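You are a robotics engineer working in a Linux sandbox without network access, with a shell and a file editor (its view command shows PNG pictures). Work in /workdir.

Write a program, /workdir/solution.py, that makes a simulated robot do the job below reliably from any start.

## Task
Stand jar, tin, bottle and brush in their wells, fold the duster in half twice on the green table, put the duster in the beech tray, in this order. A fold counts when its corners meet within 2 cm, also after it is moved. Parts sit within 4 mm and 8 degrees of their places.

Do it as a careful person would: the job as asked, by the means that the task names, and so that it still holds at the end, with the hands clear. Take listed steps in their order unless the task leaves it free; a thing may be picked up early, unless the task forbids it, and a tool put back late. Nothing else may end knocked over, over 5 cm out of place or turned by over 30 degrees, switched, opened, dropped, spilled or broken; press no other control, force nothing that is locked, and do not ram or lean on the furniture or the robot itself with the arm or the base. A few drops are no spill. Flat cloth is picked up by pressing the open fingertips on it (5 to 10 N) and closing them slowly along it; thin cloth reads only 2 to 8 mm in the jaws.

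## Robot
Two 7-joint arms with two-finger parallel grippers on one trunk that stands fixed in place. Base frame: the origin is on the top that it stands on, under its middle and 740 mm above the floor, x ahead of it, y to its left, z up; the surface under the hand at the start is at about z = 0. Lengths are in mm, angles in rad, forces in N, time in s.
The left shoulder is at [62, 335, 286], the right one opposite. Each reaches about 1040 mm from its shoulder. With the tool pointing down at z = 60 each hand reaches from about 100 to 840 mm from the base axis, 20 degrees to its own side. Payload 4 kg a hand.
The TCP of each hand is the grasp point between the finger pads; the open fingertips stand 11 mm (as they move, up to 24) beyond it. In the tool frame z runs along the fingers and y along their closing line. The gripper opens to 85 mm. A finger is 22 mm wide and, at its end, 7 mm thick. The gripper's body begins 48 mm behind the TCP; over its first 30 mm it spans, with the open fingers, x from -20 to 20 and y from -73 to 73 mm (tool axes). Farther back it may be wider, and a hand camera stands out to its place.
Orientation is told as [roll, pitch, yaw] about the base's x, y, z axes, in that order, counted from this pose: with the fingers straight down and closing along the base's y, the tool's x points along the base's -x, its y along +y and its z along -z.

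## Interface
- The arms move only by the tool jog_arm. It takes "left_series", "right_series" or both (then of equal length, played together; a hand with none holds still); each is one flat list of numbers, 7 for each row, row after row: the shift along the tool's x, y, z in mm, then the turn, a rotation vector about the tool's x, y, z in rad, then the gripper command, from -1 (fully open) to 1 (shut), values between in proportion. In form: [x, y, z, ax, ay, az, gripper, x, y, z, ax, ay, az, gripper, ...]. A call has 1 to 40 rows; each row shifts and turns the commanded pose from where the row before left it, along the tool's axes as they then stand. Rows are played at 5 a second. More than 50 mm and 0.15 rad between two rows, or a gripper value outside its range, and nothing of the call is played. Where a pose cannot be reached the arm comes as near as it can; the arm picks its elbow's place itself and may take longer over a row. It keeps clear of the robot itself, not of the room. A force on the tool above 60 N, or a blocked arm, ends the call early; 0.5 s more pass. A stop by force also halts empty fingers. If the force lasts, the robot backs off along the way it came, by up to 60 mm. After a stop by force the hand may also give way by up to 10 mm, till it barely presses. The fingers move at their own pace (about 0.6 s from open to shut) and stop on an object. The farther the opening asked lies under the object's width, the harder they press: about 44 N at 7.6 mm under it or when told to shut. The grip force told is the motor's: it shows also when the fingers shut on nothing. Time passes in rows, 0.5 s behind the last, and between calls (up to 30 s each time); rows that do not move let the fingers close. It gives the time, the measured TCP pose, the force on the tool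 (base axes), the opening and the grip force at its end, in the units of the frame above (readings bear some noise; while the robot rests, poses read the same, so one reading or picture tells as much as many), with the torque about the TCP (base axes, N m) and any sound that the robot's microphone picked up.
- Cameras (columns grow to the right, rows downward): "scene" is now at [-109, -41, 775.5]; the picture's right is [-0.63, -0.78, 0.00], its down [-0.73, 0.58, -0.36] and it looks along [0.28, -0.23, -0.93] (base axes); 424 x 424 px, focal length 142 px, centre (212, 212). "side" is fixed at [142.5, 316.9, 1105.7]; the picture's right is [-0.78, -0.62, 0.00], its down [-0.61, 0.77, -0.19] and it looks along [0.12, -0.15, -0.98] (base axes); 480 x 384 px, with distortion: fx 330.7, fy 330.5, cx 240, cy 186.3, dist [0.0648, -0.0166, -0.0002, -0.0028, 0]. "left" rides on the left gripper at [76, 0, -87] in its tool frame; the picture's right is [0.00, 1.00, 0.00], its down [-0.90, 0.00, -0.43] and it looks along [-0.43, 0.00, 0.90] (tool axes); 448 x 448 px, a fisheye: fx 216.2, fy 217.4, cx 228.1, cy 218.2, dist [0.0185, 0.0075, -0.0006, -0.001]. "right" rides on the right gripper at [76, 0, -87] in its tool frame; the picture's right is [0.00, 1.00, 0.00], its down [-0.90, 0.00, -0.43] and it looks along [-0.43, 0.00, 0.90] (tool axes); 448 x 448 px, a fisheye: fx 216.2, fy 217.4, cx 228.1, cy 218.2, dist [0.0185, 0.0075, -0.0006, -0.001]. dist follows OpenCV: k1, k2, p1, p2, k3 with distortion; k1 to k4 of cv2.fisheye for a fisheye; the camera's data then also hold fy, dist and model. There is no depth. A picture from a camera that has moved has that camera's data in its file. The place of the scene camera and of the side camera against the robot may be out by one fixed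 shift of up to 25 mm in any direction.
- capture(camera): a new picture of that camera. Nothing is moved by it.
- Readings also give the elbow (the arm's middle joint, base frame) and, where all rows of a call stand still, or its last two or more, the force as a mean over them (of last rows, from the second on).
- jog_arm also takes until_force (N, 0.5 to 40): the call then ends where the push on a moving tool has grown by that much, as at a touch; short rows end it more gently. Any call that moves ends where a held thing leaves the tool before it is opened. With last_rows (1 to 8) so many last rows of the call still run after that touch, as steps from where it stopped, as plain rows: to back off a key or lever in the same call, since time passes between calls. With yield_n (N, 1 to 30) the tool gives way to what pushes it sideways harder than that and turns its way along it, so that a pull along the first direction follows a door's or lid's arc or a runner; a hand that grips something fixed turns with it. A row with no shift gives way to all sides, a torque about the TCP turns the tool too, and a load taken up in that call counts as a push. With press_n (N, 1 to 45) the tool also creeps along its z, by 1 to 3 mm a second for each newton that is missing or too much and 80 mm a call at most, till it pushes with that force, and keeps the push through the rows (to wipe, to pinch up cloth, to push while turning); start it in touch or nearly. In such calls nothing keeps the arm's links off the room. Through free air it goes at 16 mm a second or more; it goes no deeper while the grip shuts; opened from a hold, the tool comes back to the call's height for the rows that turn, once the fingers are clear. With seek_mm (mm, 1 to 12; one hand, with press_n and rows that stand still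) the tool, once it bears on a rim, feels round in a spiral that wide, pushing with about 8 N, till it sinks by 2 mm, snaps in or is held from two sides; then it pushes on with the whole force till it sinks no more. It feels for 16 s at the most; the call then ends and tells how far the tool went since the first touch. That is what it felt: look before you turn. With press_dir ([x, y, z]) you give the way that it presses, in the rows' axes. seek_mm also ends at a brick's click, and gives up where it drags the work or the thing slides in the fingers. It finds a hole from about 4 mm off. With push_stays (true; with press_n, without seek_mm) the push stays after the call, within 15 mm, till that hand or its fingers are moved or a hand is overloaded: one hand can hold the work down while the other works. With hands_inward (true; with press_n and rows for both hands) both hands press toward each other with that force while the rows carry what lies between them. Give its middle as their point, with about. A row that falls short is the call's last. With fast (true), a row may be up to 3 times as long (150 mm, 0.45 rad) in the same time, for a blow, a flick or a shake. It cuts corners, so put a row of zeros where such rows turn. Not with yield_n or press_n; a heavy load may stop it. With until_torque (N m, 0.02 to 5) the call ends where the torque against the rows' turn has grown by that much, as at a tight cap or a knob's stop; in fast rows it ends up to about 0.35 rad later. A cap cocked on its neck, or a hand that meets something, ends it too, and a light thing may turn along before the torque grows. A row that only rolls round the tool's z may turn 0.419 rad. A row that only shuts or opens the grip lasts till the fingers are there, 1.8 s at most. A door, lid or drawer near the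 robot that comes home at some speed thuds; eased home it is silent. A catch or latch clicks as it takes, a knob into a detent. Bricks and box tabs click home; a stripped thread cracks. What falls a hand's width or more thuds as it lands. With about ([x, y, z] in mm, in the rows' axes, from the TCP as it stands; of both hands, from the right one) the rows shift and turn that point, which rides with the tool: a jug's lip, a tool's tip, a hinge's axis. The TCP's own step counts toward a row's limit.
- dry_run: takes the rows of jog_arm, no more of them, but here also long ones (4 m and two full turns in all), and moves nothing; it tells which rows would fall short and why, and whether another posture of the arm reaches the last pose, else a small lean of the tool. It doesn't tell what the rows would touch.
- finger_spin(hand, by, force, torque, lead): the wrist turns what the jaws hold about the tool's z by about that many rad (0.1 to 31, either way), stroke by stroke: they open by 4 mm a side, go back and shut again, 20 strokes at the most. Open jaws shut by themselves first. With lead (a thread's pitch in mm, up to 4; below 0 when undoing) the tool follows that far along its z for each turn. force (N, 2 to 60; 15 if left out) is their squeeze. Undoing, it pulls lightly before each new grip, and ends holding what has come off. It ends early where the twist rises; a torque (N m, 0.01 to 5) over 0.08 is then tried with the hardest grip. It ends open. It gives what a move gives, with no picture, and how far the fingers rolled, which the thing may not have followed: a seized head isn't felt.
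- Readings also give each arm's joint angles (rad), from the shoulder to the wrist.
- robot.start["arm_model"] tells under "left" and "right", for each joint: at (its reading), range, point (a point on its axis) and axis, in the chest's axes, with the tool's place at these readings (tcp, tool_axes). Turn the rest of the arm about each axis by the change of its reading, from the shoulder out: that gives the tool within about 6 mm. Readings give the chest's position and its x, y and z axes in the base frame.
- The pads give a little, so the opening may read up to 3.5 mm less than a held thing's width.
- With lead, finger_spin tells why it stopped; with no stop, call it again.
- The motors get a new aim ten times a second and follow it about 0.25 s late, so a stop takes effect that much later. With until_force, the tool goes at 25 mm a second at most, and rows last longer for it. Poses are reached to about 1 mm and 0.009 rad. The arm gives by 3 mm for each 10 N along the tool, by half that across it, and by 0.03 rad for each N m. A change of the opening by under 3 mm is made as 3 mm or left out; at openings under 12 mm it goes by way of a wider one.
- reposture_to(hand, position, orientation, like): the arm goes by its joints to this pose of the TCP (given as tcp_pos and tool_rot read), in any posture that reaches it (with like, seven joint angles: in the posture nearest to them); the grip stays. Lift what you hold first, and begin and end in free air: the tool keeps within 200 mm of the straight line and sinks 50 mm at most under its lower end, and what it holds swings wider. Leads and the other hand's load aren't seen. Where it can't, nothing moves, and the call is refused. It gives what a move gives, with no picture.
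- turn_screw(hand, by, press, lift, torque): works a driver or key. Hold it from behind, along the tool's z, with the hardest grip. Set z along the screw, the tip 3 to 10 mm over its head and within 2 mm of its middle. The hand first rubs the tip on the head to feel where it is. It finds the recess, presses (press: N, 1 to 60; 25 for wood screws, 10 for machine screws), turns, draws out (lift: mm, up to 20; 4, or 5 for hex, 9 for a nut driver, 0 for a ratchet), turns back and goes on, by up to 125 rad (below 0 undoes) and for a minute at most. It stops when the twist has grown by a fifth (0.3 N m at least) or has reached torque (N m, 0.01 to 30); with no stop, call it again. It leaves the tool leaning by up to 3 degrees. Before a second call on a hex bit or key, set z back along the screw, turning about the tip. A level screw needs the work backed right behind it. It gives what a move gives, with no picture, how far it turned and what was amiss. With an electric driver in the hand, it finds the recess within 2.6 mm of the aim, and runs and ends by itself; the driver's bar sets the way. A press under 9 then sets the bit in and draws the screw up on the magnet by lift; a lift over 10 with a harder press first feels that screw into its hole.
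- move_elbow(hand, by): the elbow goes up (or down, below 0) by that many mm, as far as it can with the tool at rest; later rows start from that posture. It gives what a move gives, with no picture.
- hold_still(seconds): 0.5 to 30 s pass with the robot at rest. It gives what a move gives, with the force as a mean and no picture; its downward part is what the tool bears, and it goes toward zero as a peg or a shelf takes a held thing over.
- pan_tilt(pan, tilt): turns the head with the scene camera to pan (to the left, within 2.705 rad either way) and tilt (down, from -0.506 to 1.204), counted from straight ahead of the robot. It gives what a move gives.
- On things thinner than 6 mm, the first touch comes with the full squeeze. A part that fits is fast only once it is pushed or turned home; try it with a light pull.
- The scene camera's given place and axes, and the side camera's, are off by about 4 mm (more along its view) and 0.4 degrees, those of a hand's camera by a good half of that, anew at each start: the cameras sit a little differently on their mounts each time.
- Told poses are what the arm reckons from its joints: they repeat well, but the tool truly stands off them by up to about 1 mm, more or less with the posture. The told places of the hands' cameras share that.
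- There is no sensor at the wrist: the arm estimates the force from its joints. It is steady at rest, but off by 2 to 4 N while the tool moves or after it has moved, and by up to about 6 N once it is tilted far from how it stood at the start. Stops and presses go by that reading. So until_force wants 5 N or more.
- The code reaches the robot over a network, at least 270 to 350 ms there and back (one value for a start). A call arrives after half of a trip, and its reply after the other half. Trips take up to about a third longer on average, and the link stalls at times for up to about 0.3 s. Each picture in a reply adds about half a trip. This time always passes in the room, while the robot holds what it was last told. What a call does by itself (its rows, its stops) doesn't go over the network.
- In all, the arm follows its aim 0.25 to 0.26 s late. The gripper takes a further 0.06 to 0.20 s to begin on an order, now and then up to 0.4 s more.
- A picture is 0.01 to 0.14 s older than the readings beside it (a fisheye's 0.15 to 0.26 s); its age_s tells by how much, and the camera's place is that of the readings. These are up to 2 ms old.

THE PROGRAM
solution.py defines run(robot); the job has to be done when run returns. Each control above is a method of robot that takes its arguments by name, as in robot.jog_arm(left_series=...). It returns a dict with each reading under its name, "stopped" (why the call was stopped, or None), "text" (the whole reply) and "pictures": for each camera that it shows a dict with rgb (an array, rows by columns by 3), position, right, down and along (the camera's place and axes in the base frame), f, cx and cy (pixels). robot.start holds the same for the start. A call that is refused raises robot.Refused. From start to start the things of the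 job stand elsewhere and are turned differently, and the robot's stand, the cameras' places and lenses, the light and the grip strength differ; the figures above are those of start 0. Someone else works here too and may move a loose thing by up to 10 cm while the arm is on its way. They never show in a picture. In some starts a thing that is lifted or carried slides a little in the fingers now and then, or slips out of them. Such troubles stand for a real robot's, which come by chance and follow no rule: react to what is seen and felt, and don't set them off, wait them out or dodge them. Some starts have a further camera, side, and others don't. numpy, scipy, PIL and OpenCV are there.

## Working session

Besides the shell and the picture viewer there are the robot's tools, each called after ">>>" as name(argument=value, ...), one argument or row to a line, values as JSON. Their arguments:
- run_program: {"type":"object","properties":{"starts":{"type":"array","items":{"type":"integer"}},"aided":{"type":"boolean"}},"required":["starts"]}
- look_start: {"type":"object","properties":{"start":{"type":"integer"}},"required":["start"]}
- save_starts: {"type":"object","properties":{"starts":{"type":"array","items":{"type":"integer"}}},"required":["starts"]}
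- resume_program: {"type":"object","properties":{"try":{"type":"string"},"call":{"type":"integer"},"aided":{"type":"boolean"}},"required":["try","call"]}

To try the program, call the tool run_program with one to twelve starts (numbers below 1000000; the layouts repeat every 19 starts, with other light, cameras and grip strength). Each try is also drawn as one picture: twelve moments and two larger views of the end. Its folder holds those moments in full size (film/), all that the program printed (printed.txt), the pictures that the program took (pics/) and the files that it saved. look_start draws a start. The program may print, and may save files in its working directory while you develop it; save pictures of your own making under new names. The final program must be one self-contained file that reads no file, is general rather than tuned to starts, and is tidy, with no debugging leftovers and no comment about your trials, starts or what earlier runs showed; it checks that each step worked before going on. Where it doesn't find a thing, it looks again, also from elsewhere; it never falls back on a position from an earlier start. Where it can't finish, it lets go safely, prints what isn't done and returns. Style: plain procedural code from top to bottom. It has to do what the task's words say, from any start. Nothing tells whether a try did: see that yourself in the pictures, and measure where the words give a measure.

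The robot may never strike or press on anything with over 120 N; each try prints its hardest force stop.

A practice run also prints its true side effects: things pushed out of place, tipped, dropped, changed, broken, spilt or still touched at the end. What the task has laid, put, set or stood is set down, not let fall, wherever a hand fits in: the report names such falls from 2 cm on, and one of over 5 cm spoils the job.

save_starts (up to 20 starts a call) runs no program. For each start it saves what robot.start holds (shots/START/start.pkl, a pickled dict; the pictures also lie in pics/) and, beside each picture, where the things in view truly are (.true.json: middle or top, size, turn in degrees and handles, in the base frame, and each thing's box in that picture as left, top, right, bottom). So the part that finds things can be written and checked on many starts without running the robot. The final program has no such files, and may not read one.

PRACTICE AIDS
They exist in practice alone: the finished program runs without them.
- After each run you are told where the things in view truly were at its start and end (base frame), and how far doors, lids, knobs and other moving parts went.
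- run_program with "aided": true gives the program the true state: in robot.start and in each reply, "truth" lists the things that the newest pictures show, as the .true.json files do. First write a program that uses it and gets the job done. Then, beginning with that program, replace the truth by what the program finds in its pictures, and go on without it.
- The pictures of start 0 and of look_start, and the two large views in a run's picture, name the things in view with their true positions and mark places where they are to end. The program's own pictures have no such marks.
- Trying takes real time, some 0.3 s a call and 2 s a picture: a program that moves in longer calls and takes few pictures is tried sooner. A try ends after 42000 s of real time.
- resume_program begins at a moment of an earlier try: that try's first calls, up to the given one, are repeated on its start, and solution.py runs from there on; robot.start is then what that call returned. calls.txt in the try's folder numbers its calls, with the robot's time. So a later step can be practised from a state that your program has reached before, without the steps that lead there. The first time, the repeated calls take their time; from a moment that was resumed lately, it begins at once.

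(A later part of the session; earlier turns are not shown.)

```bash
cd /workdir && cat src/h_duster_moves.py
```

```text
# ---------------------------------------------------------------- handling the duster

PINCH_OPENING = 38.0
# The most that the jaws read on one pinched layer of cloth.
ONE_LAYER = 2.75
DICE = np.random.default_rng(0)
LEANS = np.arange(-1.2, 1.21, 0.1)
# The stations of the fingertips when hanging cloth is laid down. Its hem is dragged a little as soon as it touches, which
# draws its corners out. Each is: how far from the end, in hanging lengths and in drags, and the height in hanging lengths.
LAY_CURVE = np.array([(1.03, 1.15, 1.15), (1.0, 1.0, 1.01), (0.9, 0.78, 0.9), (0.79, 0.3, 0.79), (0.5, 0.07, 0.5), (0.2, 0, 0.21), (0, 0, 0)])


def reaching(hand, tips, facing, lean, way):
    """The poses with shut fingertips at `tips` that lean by `lean`, and along `way` as far as reach demands."""
    leans = lean[..., None, :] + way[..., None, :] * LEANS[:, None]
    costs = (strain(hand, tip_pose(tips[..., None, :], tool_axes(facing[..., None], leans))) + 0.4 * LEANS ** 2
             + 9 * (norm(leans) > 0.72 + tips[..., 2:] / 600))
    return tip_pose(tips, tool_axes(facing, lean + way * LEANS[np.argmin(costs, -1)][..., None]))


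def holding(hand, tips, facing, lean=np.zeros(3)):
    """The poses that hold cloth at `tips`."""
    return reaching(hand, tips, facing + 0 * tips[..., 0], lean, unit(at_height(tips - SHOULDER[hand])))


def pinching(hand, tips, facing, lean=np.zeros(3)):
    """The poses that pinch cloth under `tips`: they lean only so that both fingertips stay level."""
    return reaching(hand, at_height(tips, ground(tips)), facing, lean, heading(facing))


def tips_of(pose):
    return pose[0] + pose[1][..., 2] * tip_length(0.0)


def over(pose, height, opening):
    """A pinching pose with the fingers this far open and their lowest edges this much higher."""
    return tip_pose(tips_of(pose) + UP * (height + 11 * abs(pose[1][2, 0])), pose[1], opening)


def hand_cost(hand, poses):
    """How hard these poses are for one arm near the cloth; from 1 on they should not be tried."""
    points = in_base(poses, hand_hull(PINCH_OPENING)[::3])
    return (strain(hand, poses) + tight(room_gap(hand, poses), 10, 50) + 0.3 * norm(lean_of(poses[1])) ** 2
            + 0.02 * wrap(facing_of(poses[1]) - angle_of(poses[0] - SHOULDER[hand])) ** 2 + missed_cost(hand, poses)
            + tight(things_gap(points, ("duster", "board")), 8, 30)
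            + tight(things_gap(points, set(scene["solids"]) - {"board"}), -1, 2))


def solo_cost(hand, poses):
    """The same while the other arm is parked."""
    return hand_cost(hand, poses) + tight(arm_gap(hand, poses, scene["park"][OTHER[hand]]), 25, 80)


def pair_cost(poses):
    """The same for both arms together. The hands may come closer to each other than the links, whose places are less sure."""
    gaps = ball_gaps("left", poses["left"], poses["right"])
    links = np.minimum(gaps[..., :11, :].min((-1, -2)), gaps[..., :11].min((-1, -2)))
    return np.maximum(*(hand_cost(hand, poses[hand]) for hand in HANDS)) + tight(gaps.min((-1, -2)), -2, 25) + tight(links, 20, 90)


def footing_cost(poses, opening=PINCH_OPENING):
    """How badly the open fingertips stand at these poses: both should be on the table, and at one height."""
    tips = tips_of(poses)[..., None, :] + poses[1][..., None, :, 1] * np.linspace(-1, 1, 5)[:, None] * (opening / 2 + 7)
    heights = np.array([ground(tips, margin) for margin in (-10, 10)])
    return np.ptp(heights, axis=(0, -1)) / 6 + tight(-box_distance(tips, scene["table"]).max(-1), 0, 10)


def reach_cost(hand, points):
    """A rough and quick measure of how hard it is for a hand to work at these points."""
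    offset = at_height(points - SHOULDER[hand])
    return tight(norm(offset), 170, 330) + tight(-norm(offset), -860, -620) + tight(SIDE[hand] * angle_of(offset), -1.55, -1.2)


def lying_cost(points, stays=True):
    """How bad it is for cloth to lie at these points or, where it does not stay, to be dragged over them."""
    tall = np.min([box_distance(points, scene["solids"][name][0]) for name in ("holder", "tray")], 0)
    uneven = (0.5 * tight(-box_distance(points, scene["table"]), -15, 35)
              + 0.6 * np.minimum(tight(box_distance(points, scene["solids"]["board"][0]), -10, 20), 1.5))
    costs = tight(tall, 0, 35) + tight(feet_gap(points), -5, 30) + np.where(stays, uneven, np.minimum(uneven / 3, 0.4))
    return costs.max(-1) + costs.mean(-1)


def lanes(hang, drag, width, hands):
    """Free lanes in reach of the hands: the middles of their front ends, their directions and their costs."""
    ends = grid(scene["table"][0], 750, 20).reshape(-1, 3)
    ends = ends[(ends[:, 0] > 0) & (lying_cost(ends[:, None]) < 2.5) & (np.max([reach_cost(hand, ends) for hand in hands], 0) < 1.5)]
    backs = np.r_[np.linspace(-HEM, hang + 10, 7), hang + drag * np.array([0.4, 0.7, 1.0])]
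    back, aside = (a.ravel()[:, None] for a in np.meshgrid(backs, np.linspace(-width / 2, width / 2, 7)))
    ways = heading(scene["table"][1] + np.arange(36) * np.pi / 18)
    costs = np.array([lying_cost(ends[:, None] - way * back + across(way) * aside, back[:, 0] < hang + 11) for way in ways])
    return np.broadcast_to(ends, costs.shape + (3,)), np.broadcast_to(ways[:, None], costs.shape + (3,)), costs


def best_lanes(ends, ways, costs, each=5):
    """Keep a few cheap lanes of each direction that lie apart from each other."""
    rows, costs, kept = np.arange(len(costs)), costs.copy(), []
    for _ in range(each):
        columns = np.argmin(costs, 1)
        kept.append((ends[rows, columns], ways[rows, columns], costs[rows, columns]))
        costs[norm(ends - ends[rows, columns, None]) < 35] = np.inf
    ends, ways, costs = (np.concatenate(part) for part in zip(*kept))
    good = costs < costs.min() + 3
    return ends[good], ways[good], costs[good]


def laying_tips(ends, ways, hang, drag):
    """The stations of the fingertips on the lanes."""
    back = hang * LAY_CURVE[:, :1] + drag * LAY_CURVE[:, 1:2]
    return at_height(ends[..., None, :] - ways[..., None, :] * back, np.maximum(hang * LAY_CURVE[:, 2], 11.0))


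def holds(hand):
    return arm[hand, "opening"] < 1 and opening_of(hand) > 0.5


def step_aside(poses):
    """One hand is to wait aside while the other swings between its pose and its park. Gives that hand and where it waits."""
    ring = heading(np.arange(12) * np.pi / 6)
    shifts = np.concatenate([np.zeros((1, 3))] + [ring * far + UP * rise for far in (50, 100, 160) for rise in (0, 120)])
    options = []
    for hand in HANDS:
        other = OTHER[hand]
        sweep = from_polar(other, np.linspace(to_polar(other, poses[other]), to_polar(other, scene["park"][other]), 12))
        steps = shifted(poses[hand], shifts[:, None] * np.array([0.25, 0.6, 1.0])[:, None])
        steps = steps[0], np.broadcast_to(steps[1], steps[0].shape + (3,))
        costs = (pair_cost({hand: steps, other: poses[other]}).max(-1) + norm(shifts) / 400
                 + tight(arm_gap(hand, (steps[0][:, -1:], steps[1][:, -1:]), sweep).min(-1), 20, 110))
        options.append((costs.min(), hand, shifted(poses[hand], shifts[np.argmin(costs)])))
    return min(options, key=lambda option: option[0])[1:]


def approach(poses, opening):
    """Bring one hand, or both, to these poses over the cloth."""
    if len(poses) == 1:
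        (hand, pose), = poses.items()
        go(hand, pose, opening=opening)
        return
    hand, wait = step_aside(poses)
    for each, pose in ((hand, wait), (OTHER[hand], poses[OTHER[hand]])):
        (go if each == hand else travel)(each, pose, opening=opening)
        raise_elbow(each, 40)
    if not move(hand, poses[hand]):
        arm[hand, "missed"] += [poses[hand], shifted(poses[hand], -UP * 90)]
        raise Trouble("the hands cannot come so close to each other")


def part_hands():
    """Take two hands that have worked together out of each other's way."""
    hand, wait = step_aside({hand: pose_of(hand) for hand in HANDS})
    move(hand, wait)
    park(OTHER[hand])


def gather(poses, width, depth):
    """Press the open fingertips on the cloth at these poses, shut them slowly and lift a little."""
    jog({hand: [over(pose, 30, width)] for hand, pose in poses.items()})
    levels = dict.fromkeys(poses, -depth)
    if not jog({hand: [over(pose, -depth, width)] for hand, pose in poses.items()}, pressing=True, until_force=14 + 2 * depth):
        for hand, pose in poses.items():
            if not move(hand, over(pose, -depth, width), until_force=6) and not arm["readings"]["stopped"]:
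                arm[hand, "missed"].append(pose)
                raise Trouble(f"the {hand} hand cannot reach the duster there")
            levels[hand] = max(pose_of(hand)[0][2] - over(pose, 0, width)[0][2] - 2, -depth)
    print("pressed", levels, [arm["readings"][hand + "_contact_force"][2] for hand in poses])  # DEBUG
    openings = [*np.arange(width, 0, -7.5), 0.0, 0.0, 0.0]
    jog({hand: [over(pose, levels[hand] + 0.6 * (1 - opening / width), opening) for opening in openings] for hand, pose in poses.items()},
        dict.fromkeys(poses, openings), pressing=True)
    arm["shut"] = [opening_of(hand) for hand in poses]  # DEBUG
    jog({hand: [over(pose, levels[hand] + height, 0.0) for height in (4, 8, 25)] for hand, pose in poses.items()})
    print("lifted", [opening_of(hand) for hand in poses])  # DEBUG
    arm["lifted"] = [opening_of(hand) for hand in poses]  # DEBUG


def pinch(poses, width=PINCH_OPENING, depth=1.0, tries=3):
    """Bring one hand or both to the cloth and pick it up at these poses. A hand that misses it tries again, farther in."""
    approach({hand: over(pose, 90, width) for hand, pose in poses.items()}, width)
    gather(poses, width, depth)
    for hand, pose in poses.items():
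        inward = unit(at_height(scene["solids"]["duster"][0][0] - pose[0]))
        for more in range(1, tries):
            if not holds(hand):
                print("again", hand, more)  # DEBUG
                arm[hand, "opening"] = width + 12
                gather({hand: shifted(pose, inward * 7 * more)}, width + 12, depth + more)
        if not holds(hand):
            raise Trouble(f"the {hand} hand has not caught the duster")


def check_layers(plan):
    """The first hand's opening tells whether it holds as many layers as it should."""
    if opening_of(plan["first"]) < plan["thickness"]:
        raise Trouble("only the upper layer of the duster comes up")


def carry(paths, step):
    """Take the cloth through the hands' poses. If one of two hands loses it, the other goes on."""
    for _ in range(3):
        jog({hand: list(zip(*path)) for hand, path in paths.items()}, step=step)
        if not any(holds(hand) for hand in paths):
            raise Trouble("the duster has slipped out of the fingers")
        misses = np.max([norm(path[0] - pose_of(hand)[0]) for hand, path in paths.items()], 0)
        if misses[-1] < 12:
            return
        print("carry", arm["readings"]["stopped"], misses.round())  # DEBUG
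        ahead = min(np.argmin(misses) + 1, len(misses) - 1)
        if not arm["readings"]["stopped"]:
            for hand, path in paths.items():
                arm[hand, "missed"] += [(path[0][ahead], path[1][ahead])] * (f"{hand} hand out of reach" in arm["readings"]["text"])
        paths = {hand: (path[0][ahead:], path[1][ahead:]) for hand, path in paths.items()}


def let_go(hands, opening=30.0, ahead=np.zeros(3)):
    """Set the cloth down, open the fingers and draw them out of it, upward and a little ahead."""
    for _ in hands:
        heights = {hand: tips_of(pose_of(hand))[2] - ground(tips_of(pose_of(hand))) for hand in hands}
        if max(heights.values()) > 20:
            jog({hand: [shifted(pose_of(hand), UP * min(14 - heights[hand], 0))] for hand in hands}, until_force=8)
    for hand in hands:
        arm[hand, "opening"] = opening
    jog({hand: [shifted(pose_of(hand), UP * rise + ahead * min(rise, 40)) for rise in (0, 0, 0, 8, 28, 60, 110)] for hand in hands})
    if len(hands) == 2:
        part_hands()


def expect_duster(middle):
    scene["solids"]["duster"] = (at_height(middle), 0.0, 250.0, 250.0), 60.0


def carry_alone(hand, body, path, height, step):
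    """Peel the pinched cloth off the table toward its body, swing it over to a lane and lay it along the path."""
    shares = np.array([0.0, 0.2, 0.5, 0.8, 1.0])
    start = tips_of(pose_of(hand))
    carry({hand: holding(hand, at_height(start + (body - start) * shares[:, None], np.linspace(start[2], height, 5)),
                         facing_of(pose_of(hand)[1]))}, step)
    above_lane = holding(hand, at_height(tips_of(path)[0], height), facing_of(path[1][0]))
    travel(hand, above_lane, lowest=min(above_lane[0][2], pose_of(hand)[0][2]), step=step + 10)
    carry({hand: path}, step)


def pair_takes(points, inwards, style):
    """The ways to pinch at two points, from which the directions `inwards` lead toward each other.

    Each is: its cost, the index of the left hand's point, the hands' spins against those directions,
    how far the wrists lean apart, and the poses.
    """
    takes = []
    close = norm(points[0] - points[1]).min() < 230
    for first, apart in itertools.product((0, 1), (0.0, 0.2) if close else (0.0,)):
        leans = -max(apart, style["tilt"]) * inwards[0], -apart * inwards[1]
        choices = [[(spin, pinching(hand, points[index], angle_of(inwards[index]) + spin, leans[index])) for spin in (0, np.pi)]
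                   for hand, index in zip(HANDS, (first, 1 - first))]
        for left, right in itertools.product(*choices):
            poses = {"left": left[1], "right": right[1]}
            tilt = -np.sum(lean_of(poses[HANDS[first]][1]) * inwards[0], -1)
            cost = (pair_cost(poses) + sum(footing_cost(pose, style["opening"]) for pose in poses.values()) + apart
                    + 50 * style["tilt"] * np.maximum(style["tilt"] - 0.1 - tilt, 0) ** 2)
            takes.append((cost, first, (left[0], right[0]), max(apart, 0.4 * style["tilt"]), poses))
    return takes


def line_cost(middles, ways, style):
    """How hard it is to pinch in this style at both ends of these lines."""
    points = middles - ways * style["span"] / 2, middles + ways * style["span"] / 2
    return np.min([take[0] for take in pair_takes(points, (ways, -ways), style)], 0)


def pair_lanes(style):
    """Good lanes for both hands to lay the cloth on in this style."""
    ends, ways, costs = lanes(style["hang"], style["drag"], style["width"], HANDS)
    for back in (0, style["hang"] + style["drag"]):
        sides = [ends - ways * back + across(ways) * sign * style["span"] / 2 for sign in (1, -1)]
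        costs = costs + np.minimum(*(reach_cost("left", a) + reach_cost("right", b) for a, b in (sides, sides[::-1]))) / 2
    return best_lanes(ends, ways, costs + norm(ends - scene["solids"]["duster"][0][0]) / 3000)


def plan_pair(points, inwards, body, style, ends, ways, costs):
    """Plan to lift the cloth at two points, stretch it and lay it on one of the lanes.

    The cloth on the side `body` of the points is to trail behind them.
    """
    span, hang = style["span"], style["hang"]
    best = {"cost": np.inf}
    lay = laying_tips(ends, ways, hang, style["drag"])
    shares = np.linspace(0, 1, 6)[:-1, None]
    lead = ways[:, None] * style["lead"] * np.r_[0 * shares, np.linspace(0, 1, len(LAY_CURVE))[:, None]]
    top = at_height(np.mean(points, 0) + unit(body) * style["draw"], lay[0, 0, 2])
    arch = UP * 90 * (norm(lay[:, :1] - top) > 200)[..., None] * (shares > 0)
    middles = np.concatenate([top + (lay[:, :1] - top) * shares + arch, lay], 1)
    for take_cost, first, spins, apart, poses in sorted(pair_takes(points, inwards, style), key=lambda take: take[0])[:4]:
        if take_cost > 4 or take_cost + costs.min() > best["cost"]:
            break
        line = unit(points[first] - points[1 - first])
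        swings = wrap(angle_of(across(ways) * np.sign(across(line) @ body)) - angle_of(line))
        lines = heading(angle_of(line) + swings[:, None] * np.r_[shares[:, 0], np.ones(len(LAY_CURVE))])
        paths = {hand: holding(hand, middles + lines * SIDE[hand] * span / 2, angle_of(-lines * SIDE[hand]) + spin,
                               lines * SIDE[hand] * (apart + 0.1 * (span < 170)) + lead) for hand, spin in zip(HANDS, spins)}
        hem = (middles - UP * hang)[:, :5, None] + lines[:, :5, None] * np.linspace(-0.5, 0.5, 7)[:, None] * style["width"]
        total = (take_cost + costs + 1.5 * pair_cost(paths).max(-1) + 0.1 * np.abs(swings)
                 + sum(np.sum((lean_of(path[1][:, -1]) - lead[:, -1]) * ways, -1) ** 2 for path in paths.values())
                 + np.max(tight(things_gap(hem, ("duster", "board", "tray")), 0, 25) + tight(feet_gap(hem).min(-1), -10, 30), -1))
        index = np.argmin(total)
        if total[index] < best["cost"]:
            best = dict(style, cost=total[index], take=poses, first=HANDS[first], middle=ends[index] - ways[index] * hang / 2, way=ways[index],
                        lines=lines[index], paths={hand: (path[0][index], path[1][index]) for hand, path in paths.items()})
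    return best


def span_of(poses):
    return norm(tips_of(poses["left"]) - tips_of(poses["right"]))


def lift_and_lay(plan):
    """Pinch with both hands, lift the cloth until it hangs, stretch it until it is taut, and lay it on its lane."""
    def stations(first, last, span):
        slack = plan["lines"][first:last] * (plan["span"] - span) / 2
        return {hand: (path[0][first:last] - SIDE[hand] * slack, path[1][first:last]) for hand, path in plan["paths"].items()}

    print("pair", round(plan["cost"], 2), round(plan["span"]), [tips_of(plan["take"][hand]).round().tolist() for hand in HANDS], "->",  # DEBUG
          [tips_of(plan["paths"][hand])[-1].round().tolist() for hand in HANDS], plan["way"].round(2))  # DEBUG
    arm["plan"] = plan  # DEBUG
    pinch(plan["take"], plan["opening"], plan["depth"], plan["tries"])
    check_layers(plan)
    span = min(span_of(plan["take"]), plan["span"])
    carry(stations(0, 1, span), plan["step"])
    if span < plan["span"] - 5:
        jog({hand: list(zip(*path)) for hand, path in stations(0, 1, plan["span"]).items()}, until_force=5)
        span = span_of({hand: pose_of(hand) for hand in HANDS}) - 6 * bool(arm["readings"]["stopped"])
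        print("taut", round(span), arm["readings"]["stopped"], [(arm["readings"][hand + "_contact_force"], opening_of(hand)) for hand in HANDS])  # DEBUG
    carry(stations(1, 6, span), plan["step"])
    carry(stations(6, None, span), 22)
    expect_duster(plan["middle"])
    let_go(HANDS, plan["release"], plan["way"] * max(plan["lead"], 0))
```

>>> run_program(
  starts=[83,86,87,88,89,90,91,92,93,94,95,96],
  aided=true,
)

```text
start 83: the program ran to its end; ended at 1868 s after 525 calls; force stops 0; side effects: none; picture: runs/134_start83/film.png
truly, at the start (base frame, mm): oak holder middle [109.0, 128.0, 14.0], turned -171.0 degrees; beeswax jar middle [309.0, 179.0, 27.0], turned -73.0 degrees; polish tin middle [390.0, -52.0, 19.0], turned -92.0 degrees; oil bottle middle [265.0, -71.0, 50.0], turned 40.0 degrees; stubby brush middle [318.0, 40.0, 53.0], turned 86.0 degrees; duster middle [62.0, 687.0, 24.0], its own corners [[11.0, 692.0, 1.0], [72.0, 765.0, 4.0], [138.0, 742.0, 3.0], [6.0, 599.0, 15.0]], 19% lying open; green table top [15.0, 110.0, 0.0], turned 90.0 degrees; beech tray top [280.0, 555.0, 4.0], turned 90.0 degrees; polish board middle [289.0, 24.0, 4.0], turned 86.0 degrees; beech tray middle [280.0, 555.0, 13.0], turned 90.0 degrees
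truly, at the end (base frame, mm): oak holder middle [109.0, 129.0, 14.0], turned -171.0 degrees; beeswax jar middle [178.0, 141.0, 35.0], turned 25.0 degrees; polish tin middle [123.0, 132.0, 43.0], turned 114.0 degrees; oil bottle middle [75.0, 123.0, 50.0], turned 31.0 degrees; stubby brush middle [32.0, 116.0, 53.0], turned 21.0 degrees; duster middle [250.0, -137.0, 5.0], its own corners [[93.0, 12.0, 1.0], [384.0, -14.0, 2.0], [328.0, -281.0, 1.0], [118.0, -288.0, 1.0]], 82% lying open; green table top [15.0, 110.0, 0.0], turned 90.0 degrees; beech tray top [280.0, 555.0, 4.0], turned 90.0 degrees; polish board middle [289.0, 23.0, 4.0], turned 86.0 degrees; beech tray middle [280.0, 555.0, 13.0], turned 90.0 degrees
! I420 F1209 h11 noplan F1370 h26 cap

start 86: the program ran to its end; ended at 1805 s after 512 calls; force stops 0; side effects: none; picture: runs/134_start86/film.png
truly, at the start (base frame, mm): oak holder middle [293.0, 153.0, 14.0], turned -73.0 degrees; beeswax jar middle [402.0, 289.0, 27.0], turned 87.0 degrees; polish tin middle [470.0, 109.0, 43.0], turned -38.0 degrees; oil bottle middle [433.0, 44.0, 50.0], turned -130.0 degrees; stubby brush middle [467.0, 185.0, 53.0], turned -175.0 degrees; duster middle [190.0, 670.0, 23.0], its own corners [[146.0, 665.0, 1.0], [184.0, 769.0, 8.0], [246.0, 734.0, 1.0], [150.0, 624.0, 1.0]], 16% lying open; green table top [165.0, 210.0, 0.0], turned 90.0 degrees; beech tray top [425.0, 692.0, 4.0], turned 76.0 degrees; polish board middle [444.0, 139.0, 4.0], turned 87.0 degrees; beech tray middle [425.0, 692.0, 13.0], turned 76.0 degrees
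truly, at the end (base frame, mm): oak holder middle [296.0, 146.0, 14.0], turned -73.0 degrees; beeswax jar middle [276.0, 212.0, 35.0], turned -16.0 degrees; polish tin middle [292.0, 158.0, 43.0], turned -141.0 degrees; oil bottle middle [305.0, 113.0, 50.0], turned -69.0 degrees; stubby brush middle [319.0, 70.0, 53.0], turned -113.0 degrees; duster middle [320.0, -160.0, 3.0], its own corners [[179.0, 0.0, 1.0], [188.0, -278.0, 1.0], [459.0, -325.0, 1.0], [461.0, -35.0, 26.0]], 93% lying open; green table top [165.0, 210.0, 0.0], turned 90.0 degrees; beech tray top [425.0, 692.0, 4.0], turned 76.0 degrees
! I193 F1306 ! F1362 h19 [o10.8 43/34] ! cap

start 87: the program ran to its end; ended at 1850 s after 563 calls; force stops 0; side effects: none; picture: runs/134_start87/film.png
truly, at the start (base frame, mm): oak holder middle [202.0, 147.0, 14.0], turned -98.0 degrees; beeswax jar middle [367.0, 343.0, 27.0], turned -50.0 degrees; polish tin middle [367.0, 101.0, 43.0], turned 75.0 degrees; oil bottle middle [447.0, 40.0, 15.0], turned -172.0 degrees; stubby brush middle [394.0, 178.0, 53.0], turned -104.0 degrees; duster middle [140.0, 775.0, 23.0], its own corners [[94.0, 778.0, 1.0], [145.0, 854.0, 5.0], [211.0, 844.0, 2.0], [98.0, 695.0, 4.0]], 17% lying open; green table top [115.0, 260.0, 0.0], turned 90.0 degrees; beech tray top [399.0, 795.0, 4.0], turned 92.0 degrees; beech tray middle [399.0, 795.0, 13.0], turned 92.0 degrees; polish board middle [389.0, 184.0, 4.0], turned 94.0 degrees
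truly, at the end (base frame, mm): oak holder middle [203.0, 148.0, 14.0], turned -98.0 degrees; beeswax jar middle [213.0, 216.0, 35.0], turned 77.0 degrees; polish tin middle [205.0, 162.0, 43.0], turned 111.0 degrees; oil bottle middle [198.0, 113.0, 50.0], turned -171.0 degrees; stubby brush middle [191.0, 69.0, 53.0], turned -83.0 degrees; duster middle [321.0, -116.0, 3.0], its own corners [[450.0, 58.0, 2.0], [167.0, 13.0, 5.0], [189.0, -292.0, 1.0], [490.0, -240.0, 11.0]], 95% lying open; green table top [115.0, 260.0, 0.0], turned 90.0 degrees; beech tray top [399.0, 795.0, 4.0], turned 92.0 degrees
! I196 F695 h14 [o3.6 46/42] q21 Q20 Q16 t30 ! cap

start 88: the program ran to its end; ended at 1918 s after 583 calls; force stops 0; side effects: none; picture: runs/134_start88/film.png
truly, at the start (base frame, mm): oak holder middle [233.0, 132.0, 14.0], turned 81.0 degrees; beeswax jar middle [413.0, 156.0, 35.0], turned 146.0 degrees; polish tin middle [396.0, 82.0, 43.0], turned 174.0 degrees; oil bottle middle [308.0, 25.0, 15.0], turned -71.0 degrees; stubby brush middle [362.0, 297.0, 45.0], turned 8.0 degrees; duster middle [92.0, 748.0, 24.0], its own corners [[40.0, 763.0, 1.0], [106.0, 825.0, 9.0], [152.0, 817.0, 1.0], [61.0, 645.0, 12.0]], 20% lying open; green table top [115.0, 210.0, 0.0], turned 90.0 degrees; beech tray top [386.0, 747.0, 4.0], turned 86.0 degrees; polish board middle [380.0, 149.0, 4.0], turned 99.0 degrees; beech tray middle [386.0, 747.0, 13.0], turned 86.0 degrees
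truly, at the end (base frame, mm): oak holder middle [229.0, 126.0, 14.0], turned 77.0 degrees; beeswax jar middle [214.0, 59.0, 35.0], turned 162.0 degrees; polish tin middle [225.0, 112.0, 43.0], turned -147.0 degrees; oil bottle middle [236.0, 159.0, 50.0], turned 167.0 degrees; stubby brush middle [246.0, 202.0, 53.0], turned -80.0 degrees; duster middle [387.0, -87.0, 6.0], its own corners [[339.0, -178.0, 13.0], [359.0, -158.0, 1.0], [341.0, -183.0, 1.0], [336.0, -177.0, 1.0]], 26% lying open; green table top [115.0, 210.0, 0.0], turned 90.0 degrees; beech tray top [413.0, 744.0, 4.0], turned 81.0 degrees; polish board middle [381.0, 149.0, 4.0], turned 99.0 degrees
! I257 F872 h9 [o3.1 37/33] ! F1306 h7 [o4.5 42/38] q13 q26 t24 T56 F1774 h26 [o4.5 39/40] q31 cap

start 89: the program ran to its end; ended at 1857 s after 552 calls; force stops 0; side effects: none; picture: runs/134_start89/film.png
truly, at the start (base frame, mm): oak holder middle [175.0, 33.0, 14.0], turned 45.0 degrees; beeswax jar middle [358.0, 249.0, 27.0], turned -24.0 degrees; polish tin middle [446.0, 177.0, 19.0], turned 89.0 degrees; oil bottle middle [339.0, 0.0, 50.0], turned 166.0 degrees; stubby brush middle [373.0, 98.0, 53.0], turned 90.0 degrees; duster middle [106.0, 713.0, 21.0], its own corners [[63.0, 708.0, 1.0], [71.0, 816.0, 23.0], [171.0, 782.0, 1.0], [77.0, 671.0, 1.0]], 19% lying open; green table top [65.0, 160.0, 0.0], turned 90.0 degrees; beech tray top [331.0, 608.0, 4.0], turned 92.0 degrees; beech tray middle [331.0, 608.0, 13.0], turned 92.0 degrees; polish board middle [345.0, 80.0, 4.0], turned 90.0 degrees
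truly, at the end (base frame, mm): oak holder middle [175.0, 33.0, 14.0], turned 45.0 degrees; beeswax jar middle [127.0, -16.0, 35.0], turned -8.0 degrees; polish tin middle [165.0, 24.0, 43.0], turned -159.0 degrees; oil bottle middle [199.0, 58.0, 50.0], turned 167.0 degrees; stubby brush middle [232.0, 93.0, 54.0], turned 76.0 degrees; duster middle [303.0, 341.0, 2.0], its own corners [[460.0, 190.0, 1.0], [446.0, 496.0, 18.0], [156.0, 492.0, 1.0], [153.0, 184.0, 1.0]], 97% lying open; green table top [65.0, 160.0, 0.0], turned 90.0 degrees; beech tray top [331.0, 609.0, 4.0], turned 92.0 degrees; beech tray middle [331.0, 609.0, 13.0], turned 92.0 degrees; polish board middle [345.0, 80.0, 4.0], turned 90.0 degrees
! I240 F439 h31 F890 h27 F1202 h10 [o4.4 57/55] q20 q14 q14 T15 ! T15 ! T15 ! t15 ! cap

start 90: the program ran to its end; ended at 1813 s after 530 calls; force stops 0; side effects: none; picture: runs/134_start90/film.png
truly, at the start (base frame, mm): oak holder middle [111.0, 64.0, 14.0], turned -89.0 degrees; beeswax jar middle [230.0, 290.0, 27.0], turned -69.0 degrees; polish tin middle [336.0, 175.0, 43.0], turned -179.0 degrees; oil bottle middle [339.0, 46.0, 50.0], turned 66.0 degrees; stubby brush middle [275.0, 163.0, 53.0], turned 134.0 degrees; duster middle [-6.0, 765.0, 20.0], its own corners [[-46.0, 794.0, 1.0], [27.0, 856.0, 7.0], [96.0, 798.0, 1.0], [-65.0, 727.0, 1.0]], 19% lying open; green table top [15.0, 210.0, 0.0], turned 90.0 degrees; beech tray top [263.0, 720.0, 4.0], turned 81.0 degrees; polish board middle [295.0, 130.0, 4.0], turned 90.0 degrees
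truly, at the end (base frame, mm): oak holder middle [111.0, 64.0, 14.0], turned -89.0 degrees; beeswax jar middle [110.0, 133.0, 35.0], turned 97.0 degrees; polish tin middle [110.0, 79.0, 43.0], turned -148.0 degrees; oil bottle middle [111.0, 29.0, 50.0], turned 68.0 degrees; stubby brush middle [114.0, -15.0, 53.0], turned 121.0 degrees; duster middle [288.0, -174.0, 3.0], its own corners [[148.0, -340.0, 12.0], [151.0, -46.0, 1.0], [428.0, -3.0, 1.0], [449.0, -310.0, -11.0]], 93% lying open; green table top [15.0, 210.0, 0.0], turned 90.0 degrees; beech tray top [263.0, 720.0, 4.0], turned 81.0 degrees; beech tray middle [263.0, 720.0, 13.0], turned 81.0 degrees
! I223 cap

start 91: the program ran to its end; ended at 1847 s after 551 calls; force stops 0; side effects: none; picture: runs/134_start91/film.png
truly, at the start (base frame, mm): oak holder middle [134.0, 60.0, 14.0], turned -60.0 degrees; beeswax jar middle [304.0, -90.0, 35.0], turned 16.0 degrees; polish tin middle [141.0, -168.0, 43.0], turned -113.0 degrees; oil bottle middle [277.0, -203.0, 15.0], turned 44.0 degrees; stubby brush middle [358.0, -14.0, 45.0], turned -95.0 degrees; duster middle [507.0, 472.0, 26.0], its own corners [[464.0, 505.0, 1.0], [573.0, 539.0, 9.0], [604.0, 497.0, 1.0], [409.0, 470.0, 1.0]], 18% lying open; green table top [88.0, 138.0, 0.0], turned 45.0 degrees; beech tray top [637.0, 301.0, 4.0], turned 42.0 degrees; polish board middle [231.0, -119.0, 4.0], turned 43.0 degrees; beech tray middle [637.0, 301.0, 13.0], turned 42.0 degrees
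truly, at the end (base frame, mm): oak holder middle [134.0, 61.0, 14.0], turned -60.0 degrees; beeswax jar middle [100.0, 120.0, 35.0], turned -178.0 degrees; polish tin middle [127.0, 72.0, 43.0], turned 142.0 degrees; oil bottle middle [152.0, 31.0, 50.0], turned 33.0 degrees; stubby brush middle [174.0, -7.0, 53.0], turned -94.0 degrees; duster middle [362.0, 173.0, 3.0], its own corners [[582.0, 179.0, 3.0], [358.0, -24.0, 21.0], [147.0, 172.0, 14.0], [368.0, 383.0, 2.0]], 94% lying open; green table top [88.0, 138.0, 0.0], turned 45.0 degrees; beech tray top [637.0, 301.0, 4.0], turned 42.0 degrees; polish board middle [230.0, -119.0, 4.0], turned 43.0 degrees
! I412 F998 h8 [o4.1 47/42] q19 t9 ! cap

start 92: the program ran to its end; ended at 1824 s after 550 calls; force stops 0; side effects: none; picture: runs/134_start92/film.png
truly, at the start (base frame, mm): oak holder middle [323.0, 73.0, 14.0], turned -131.0 degrees; beeswax jar middle [397.0, -10.0, 35.0], turned 130.0 degrees; polish tin middle [223.0, -206.0, 19.0], turned -47.0 degrees; oil bottle middle [319.0, -135.0, 50.0], turned 59.0 degrees; stubby brush middle [342.0, -56.0, 53.0], turned 147.0 degrees; duster middle [609.0, 586.0, 24.0], its own corners [[594.0, 643.0, 4.0], [682.0, 618.0, 5.0], [699.0, 563.0, 1.0], [501.0, 573.0, 10.0]], 18% lying open; green table top [194.0, 173.0, 0.0], turned 45.0 degrees; beech tray top [774.0, 367.0, 4.0], turned 50.0 degrees; polish board middle [332.0, -81.0, 4.0], turned 44.0 degrees; beech tray middle [774.0, 367.0, 13.0], turned 50.0 degrees
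truly, at the end (base frame, mm): oak holder middle [323.0, 73.0, 14.0], turned -131.0 degrees; beeswax jar middle [368.0, 125.0, 35.0], turned -91.0 degrees; polish tin middle [332.0, 84.0, 43.0], turned 0.0 degrees; oil bottle middle [300.0, 46.0, 50.0], turned 79.0 degrees; stubby brush middle [272.0, 14.0, 53.0], turned 151.0 degrees; duster middle [454.0, 401.0, 3.0], its own corners [[548.0, 243.0, 1.0], [580.0, 529.0, 1.0], [311.0, 566.0, 1.0], [314.0, 269.0, 1.0]], 89% lying open; green table top [194.0, 173.0, 0.0], turned 45.0 degrees; beech tray top [774.0, 367.0, 4.0], turned 50.0 degrees
! I264 F854 h25 [o4.0 50/41] q25 T144 none F1679 h27 ! cap

start 93: the program ran to its end; ended at 1929 s after 579 calls; force stops 0; side effects: none; picture: runs/134_start93/film.png
truly, at the start (base frame, mm): oak holder middle [278.0, 169.0, 14.0], turned 98.0 degrees; beeswax jar middle [402.0, 336.0, 27.0], turned -117.0 degrees; polish tin middle [478.0, 134.0, 43.0], turned -93.0 degrees; oil bottle middle [414.0, 95.0, 50.0], turned -146.0 degrees; stubby brush middle [362.0, 177.0, 45.0], turned -1.0 degrees; duster middle [140.0, 771.0, 24.0], its own corners [[81.0, 776.0, 1.0], [164.0, 864.0, 1.0], [203.0, 836.0, 1.0], [162.0, 642.0, 1.0]], 22% lying open; green table top [165.0, 260.0, 0.0], turned 90.0 degrees; beech tray top [410.0, 760.0, 4.0], turned 86.0 degrees; polish board middle [449.0, 177.0, 4.0], turned 86.0 degrees; beech tray middle [410.0, 760.0, 13.0], turned 86.0 degrees
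truly, at the end (base frame, mm): oak holder middle [278.0, 169.0, 14.0], turned 97.0 degrees; beeswax jar middle [286.0, 101.0, 35.0], turned -49.0 degrees; polish tin middle [280.0, 154.0, 43.0], turned -40.0 degrees; oil bottle middle [274.0, 204.0, 50.0], turned -93.0 degrees; stubby brush middle [268.0, 247.0, 53.0], turned 52.0 degrees; duster middle [430.0, -146.0, 6.0], its own corners [[361.0, -223.0, 2.0], [367.0, -226.0, 14.0], [349.0, -222.0, 5.0], [356.0, -202.0, 5.0]], 26% lying open; green table top [165.0, 260.0, 0.0], turned 90.0 degrees; beech tray top [408.0, 760.0, 4.0], turned 85.0 degrees
! I215 ! F834 h9 [o4.1 48/52] q17 Q22 t16 T49 F1751 h16 [o4.1 45/39] q23 Q28 cap

start 94: the program ran to its end; ended at 1839 s after 535 calls; force stops 0; side effects: none; picture: runs/134_start94/film.png
truly, at the start (base frame, mm): oak holder middle [276.0, 70.0, 14.0], turned 74.0 degrees; beeswax jar middle [465.0, 92.0, 35.0], turned 156.0 degrees; polish tin middle [373.0, -60.0, 19.0], turned 103.0 degrees; oil bottle middle [421.0, -22.0, 50.0], turned -141.0 degrees; stubby brush middle [456.0, 185.0, 53.0], turned -134.0 degrees; duster middle [200.0, 723.0, 24.0], its own corners [[144.0, 701.0, 1.0], [194.0, 815.0, 5.0], [232.0, 812.0, 2.0], [192.0, 606.0, 9.0]], 20% lying open; green table top [165.0, 160.0, 0.0], turned 90.0 degrees; beech tray top [408.0, 691.0, 4.0], turned 85.0 degrees; polish board middle [436.0, 84.0, 4.0], turned 99.0 degrees; beech tray middle [408.0, 691.0, 13.0], turned 85.0 degrees
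truly, at the end (base frame, mm): oak holder middle [276.0, 71.0, 14.0], turned 74.0 degrees; beeswax jar middle [258.0, 4.0, 35.0], turned -175.0 degrees; polish tin middle [273.0, 58.0, 43.0], turned 70.0 degrees; oil bottle middle [286.0, 105.0, 50.0], turned -112.0 degrees; stubby brush middle [297.0, 146.0, 53.0], turned -118.0 degrees; duster middle [451.0, -205.0, 0.0], its own corners [[298.0, -48.0, 1.0], [590.0, -57.0, -20.0], [591.0, -359.0, -26.0], [310.0, -341.0, 1.0]], 89% lying open; green table top [165.0, 160.0, 0.0], turned 90.0 degrees; beech tray top [408.0, 691.0, 4.0], turned 85.0 degrees
! I333 F595 h24 [o2.8 20/25] ! F1222 h9 [o4.5 53/47] q32 T223 none cap

start 95: the program ran to its end; ended at 1815 s after 521 calls; force stops 0; side effects: none; picture: runs/134_start95/film.png
truly, at the start (base frame, mm): oak holder middle [177.0, 73.0, 14.0], turned -39.0 degrees; beeswax jar middle [340.0, -3.0, 27.0], turned 108.0 degrees; polish tin middle [149.0, -131.0, 43.0], turned -45.0 degrees; oil bottle middle [254.0, -228.0, 15.0], turned -135.0 degrees; stubby brush middle [270.0, -52.0, 53.0], turned 97.0 degrees; duster middle [434.0, 460.0, 25.0], its own corners [[389.0, 485.0, 1.0], [495.0, 543.0, 7.0], [527.0, 482.0, 1.0], [379.0, 440.0, 1.0]], 17% lying open; green table top [88.0, 138.0, 0.0], turned 45.0 degrees; beech tray top [647.0, 341.0, 4.0], turned 63.0 degrees; polish board middle [230.0, -117.0, 4.0], turned 45.0 degrees; beech tray middle [647.0, 341.0, 13.0], turned 63.0 degrees
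truly, at the end (base frame, mm): oak holder middle [177.0, 73.0, 14.0], turned -39.0 degrees; beeswax jar middle [123.0, 117.0, 35.0], turned 84.0 degrees; polish tin middle [166.0, 81.0, 43.0], turned 6.0 degrees; oil bottle middle [203.0, 51.0, 50.0], turned 87.0 degrees; stubby brush middle [238.0, 23.0, 53.0], turned 118.0 degrees; duster middle [357.0, 208.0, 3.0], its own corners [[358.0, -11.0, 3.0], [174.0, 214.0, 1.0], [349.0, 405.0, 4.0], [541.0, 217.0, 14.0]], 89% lying open; green table top [88.0, 138.0, 0.0], turned 45.0 degrees; beech tray top [647.0, 341.0, 4.0], turned 63.0 degrees; polish board middle [230.0, -117.0, 4.0], turned 45.0 degrees
! I239 F578 h14 [o4.0 42/40] q37 T40 ! F1490 h47 cap

start 96: the program ran to its end; ended at 1841 s after 624 calls; force stops 0; side effects: none; picture: runs/134_start96/film.png
truly, at the start (base frame, mm): oak holder middle [326.0, -272.0, 14.0], turned 83.0 degrees; beeswax jar middle [436.0, -104.0, 27.0], turned -14.0 degrees; polish tin middle [444.0, -311.0, 43.0], turned -168.0 degrees; oil bottle middle [575.0, -343.0, 15.0], turned 86.0 degrees; stubby brush middle [504.0, -205.0, 53.0], turned -139.0 degrees; duster middle [265.0, 373.0, 24.0], its own corners [[215.0, 388.0, 1.0], [294.0, 465.0, 8.0], [338.0, 424.0, 1.0], [242.0, 317.0, 30.0]], 18% lying open; green table top [215.0, -190.0, 0.0], turned 90.0 degrees; beech tray top [463.0, 300.0, 4.0], turned 99.0 degrees; polish board middle [479.0, -272.0, 4.0], turned 86.0 degrees; beech tray middle [463.0, 300.0, 13.0], turned 99.0 degrees
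truly, at the end (base frame, mm): oak holder middle [326.0, -272.0, 14.0], turned 83.0 degrees; beeswax jar middle [318.0, -342.0, 35.0], turned 9.0 degrees; polish tin middle [325.0, -285.0, 43.0], turned -85.0 degrees; oil bottle middle [330.0, -238.0, 50.0], turned 28.0 degrees; stubby brush middle [336.0, -194.0, 53.0], turned 109.0 degrees; duster middle [452.0, 104.0, 11.0], its own corners [[441.0, 95.0, 17.0], [469.0, 188.0, 16.0], [374.0, -71.0, 5.0], [370.0, 214.0, 4.0]], 47% lying open; green table top [215.0, -190.0, 0.0], turned 90.0 degrees; beech tray top [489.0, 300.0, 4.0], turned 105.0 degrees; polish board middle [479.0, -272.0, 4.0], turned 86.0 degrees
! I228 F660 h10 [o3.9 55/49] q19 t15 T22 ! T22 ! T22 ! t22 ! t22 ! T22 ! t22 ! T22 F1412 h13 [o3.9 50/39] q22 Q25 q20 t22 q57 cap
```

```bash
cd /workdir && for s in 83 86 87 88 89 90 91 92 93 94 95 96; do echo "== $s"; grep -E "^Looking again|TROUBLE|^second|^scooped|^stow" runs/134_start$s/log.txt | cut -c1-150; done; cat dev/lib.py dev/q53.py dev/cl.py
```

```text
== 83
Looking again: the right hand did not get there: stopped in row 5 (right hand): the held thing left the tool; the commanded pose is now the measured o
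Looking again: the right hand did not get there: stopped in row 5 (right hand): the held thing left the tool; the commanded pose is now the measured o
== 86
Looking again: the left hand has not caught the duster.
Looking again: upper only.
== 87
stow 0.08 left [ 0. -0.  0.] [0.5  0.87 0.  ] 40.0
scooped 3.6
stow 0.07 left [ 0. -0.  0.] [-0.98 -0.17  0.  ] 40.0
scooped 6.5
stow 0.02 left [ 0. -0.  0.] [1.   0.03 0.  ] 40.0
scooped 3.6
Looking again: the tray is not in view.
== 88
Looking again: upper only.
stow 0.1 left [ 0. -0.  0.] [0.5  0.87 0.  ] 40.0
scooped 3.8
stow 0.11 left [ 0. -0.  0.] [0.07 1.   0.  ] 40.0
scooped 5.2
stow 0.97 left [0. 0. 0.] [ 1.   -0.07  0.  ] 40.0
scooped 3.1
== 89
stow 0.11 right [0.1  0.03 0.  ] [0. 1. 0.] 40.0
scooped 4.0
stow 0.13 right [0.1 0.  0. ] [0. 1. 0.] 40.0
scooped 3.6
stow 0.05 left [0. 0. 0.] [1.   0.05 0.  ] 40.0
scooped 4.0
stow 0.17 left [ 0. -0.  0.] [ 1. -0.  0.] 40.0
Looking again: the left hand cannot reach the duster there.
stow 0.19 left [-0.  0.  0.] [-0.04  1.    0.  ] 40.0
Looking again: the left hand cannot reach the duster there.
stow 3.11 left [-0.  0.  0.] [ 0.04 -1.    0.  ] 40.0
Looking again: the left hand cannot reach the duster there.
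Looking again: the tray is not in view.
== 90
== 91
Looking again: the right hand did not get there: stopped in row 6 (right hand): the held thing left the tool; the commanded pose is now the measured o
Looking again: the right hand did not get there: stopped in row 7 (right hand): the held thing left the tool; the commanded pose is now the measured o
stow 0.06 left [0. 0. 0.] [ 0.67 -0.74  0.  ] 40.0
scooped 3.7
Looking again: the tray is not in view.
== 92
stow 0.39 left [0. 0. 0.] [0.65 0.76 0.  ] 40.0
scooped 2.0
Looking again: the left hand did not get there: stopped in row 11 (left hand): the arm was blocked; the commanded pose is now the measured one.
== 93
Looking again: the left hand did not get there: stopped in row 11 (left hand): the held thing left the tool; the commanded pose is now the measured on
stow 0.06 right [-0.  0.  0.] [0. 1. 0.] 40.0
scooped 3.1
stow 0.23 left [0. 0. 0.] [0.08 1.   0.  ] 40.0
scooped 4.1
stow 1.51 left [0. 0. 0.] [ 1.   -0.08  0.  ] 32.687423126713256
scooped 4.8
stow 0.06 right [-0.  0.  0.] [0. 1. 0.] 40.0
scooped 2.9
== 94
Looking again: the tin is not where it was.
Looking again: upper only.
stow 0.05 left [-0.   0.1  0. ] [ 1.   -0.08  0.  ] 40.0
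scooped 2.4
== 95
stow 0.06 left [ 0. -0.  0.] [ 0.89 -0.45  0.  ] 40.0
scooped 3.2
Looking again: the tray is not in view.
== 96
stow 0.03 left [ 0. -0.  0.] [-0.15  0.99  0.  ] 40.0
scooped 2.8
stow 2.59 left [0. 0. 0.] [ 0.99 -0.14  0.  ] 30.0
scooped 3.1
Looking again: the folded duster cannot be carried from where it lies.
Looking again: the folded duster cannot be carried from where it lies.
Looking again: the folded duster cannot be carried from where it lies.
Looking again: the folded duster cannot be carried from where it lies.
Looking again: the folded duster cannot be carried from where it lies.
Looking again: the folded duster cannot be carried from where it lies.
Looking again: the folded duster cannot be carried from where it lies.
stow 0.1 right [0. 0. 0.] [-0.34  0.94  0.  ] 40.0
scooped 2.8
stow 0.04 left [0. 0. 0.] [0.94 0.34 0.  ] 40.0
scooped 3.6
stow 0.02 left [ 0. -0.  0.] [-0.19  0.98  0.  ] 40.0
scooped 3.6
stow 2.82 left [0. 0. 0.] [0.77 0.64 0.  ] 30.0
scooped 2.0
import glob,pickle,sys,json,os,time
sys.path.insert(0,'/workdir/dev')
for _f in sorted(glob.glob('/workdir/src/[a-y]_*.py')): exec(compile(open(_f).read(),_f,'exec'))
from layouts import load
def start_views(i):
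    s=pickle.load(open(f'/workdir/shots/{i}/start.pkl','rb')); note(s)
    return {c:make_view(p,c) for c,p in s['pictures'].items()}
def bgr(im): return np.clip(im,0,255).astype(np.uint8)[...,::-1].copy()
def sheet(ims,n,out='/workdir/out/t.png',scale=1):
    H=max(i.shape[0] for i in ims); W=max(i.shape[1] for i in ims)
    ims=[cv2.copyMakeBorder(i,0,H-i.shape[0],0,W-i.shape[1],0) for i in ims]
    while len(ims)%n: ims.append(ims[0]*0)
    im=np.vstack([np.hstack(ims[k:k+n]) for k in range(0,len(ims),n)])
    cv2.imwrite(out,cv2.resize(im,None,fx=scale,fy=scale,interpolation=cv2.INTER_AREA if scale<1 else cv2.INTER_CUBIC))
def pkl(path):
    d=pickle.load(open(path,'rb')); note(d['readings']); scene.update(d['scene']); v=make_view(d['picture'],d['camera']); v['truth']=d.get('truth'); return v
def run_views(run,ks=None):
    fs=sorted(glob.glob(f'/workdir/runs/{run}/v*.pkl'))
    return [pkl(f) for k,f in enumerate(fs,1) if ks is None or k in ks]
_h=open('/workdir/dev/harness.py').read(); exec(_h[_h.index('def draw_sight'):_h.index('# end of shared') if '# end of shared' in _h else None])
def duster_truth(v):
    T=v['truth']; T=T['things'] if isinstance(T,dict) else T
    return [t for t in T if t['name']=='duster'][0]
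def old_sight(run,k):
    v=pkl(f'/workdir/runs/{run}/v{k:03d}.pkl'); t=duster_truth(v)
    return read_duster(v,at_height(np.array(t['centre']))),np.array(t['own_corners'])
import sys,glob,json,numpy as np
for f in sorted(glob.glob(f'/workdir/runs/{sys.argv[1]}_*/stow.jsonl')):
    for l in open(f):
        D=json.loads(l); F=D['f']; G=F.get('G',{})
        h=F['half']; print(f[-13:-11],'c',F['c'],'t',F['tilt'],round(G.get('tilt',0),2),G.get('hand','')[:1],'shut',G.get('shut'),G.get('open'),'dep',np.round(h['depths']).astype(int).tolist(),'hem',np.round(h['hems']).astype(int).tolist(),'C',[(c[0],c[2]) for c in F['C']],'drag',F['drag'])
        for E in D['states']:
            C=np.array(E['C'],float); u=(C[:,0]+C[:,1])/2**.5; v=(C[:,0]-C[:,1])/2**.5; out=np.array(E['out']); way=np.array(D['way'] if E['tag']=='q' else D['stow']['way'])
            if np.cross(out,-way)[2]<0: u,v=v,u
            g=max(np.linalg.norm(a-b) for a in C for b in C)
            if g<40: print('      ',E['tag'],round(g),' '.join(f'({a:.0f},{b:.0f},z{z:.0f})' for a,b,z in zip(u,v,C[:,2])),D.get('stow',{}).get('lifted') if E['tag']=='t' else '')
import sys,glob,json,pickle
exec(open('/workdir/dev/lib.py').read())
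rows=[]
for f in sorted(glob.glob('/workdir/runs/12[89]_*/stow.jsonl')):
    d=f[:-11]
    for l in open(f):
        D=json.loads(l)
        for E in D['states']:
            C=np.array(E['C']); g=max(np.linalg.norm(a-b) for a in C for b in C)
            if 'front' in E and E['tag']=='q': rows.append((g,d,E))
rows.sort(key=lambda r:r[0]); print(len(rows),[round(r[0]) for r in rows])
ims=[]
for g,d,E in rows[:12]:
    for key in ('close','front'):
        P=pickle.load(open(f'{d}/v{E[key]:03d}.pkl','rb')); scene.update(P['scene']); note(P['readings']|{'pictures':{}})
        for h in HANDS: arm[h,'opening'],arm[h,'load']=85.,NO_LOAD
        v=make_view(P['picture'],P['camera']); T=P['truth']; T=T['things'] if isinstance(T,dict) else T
        C=np.array([t for t in T if 'duster' in t['name'] and 'centre' in t][0]['own_corners']); m=C.mean(0)-np.array(E['out'])*12
        c=project(v,m); r=50*v['f']/norm(m-v['position'])
        G=np.stack(np.meshgrid(np.linspace(-r,r,250),np.linspace(-r,r,250)),-1)+c
        im=np.clip(sample(v['rgb'],G)*1.4,0,255).astype(np.uint8)[...,::-1].copy()
        for q in C: cv2.circle(im,tuple(int(x) for x in (project(v,q)-c+r)/r*125),1,(255,0,255),-1)
        cv2.putText(im,f'{d[-11:]} {g:.0f}',(2,12),0,.4,(0,255,255)); ims.append(im)
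while len(ims)%6: ims.append(ims[0]*0)
cv2.imwrite('/workdir/out/t.png',np.vstack([np.hstack(ims[k:k+6]) for k in range(0,len(ims),6)]))
```

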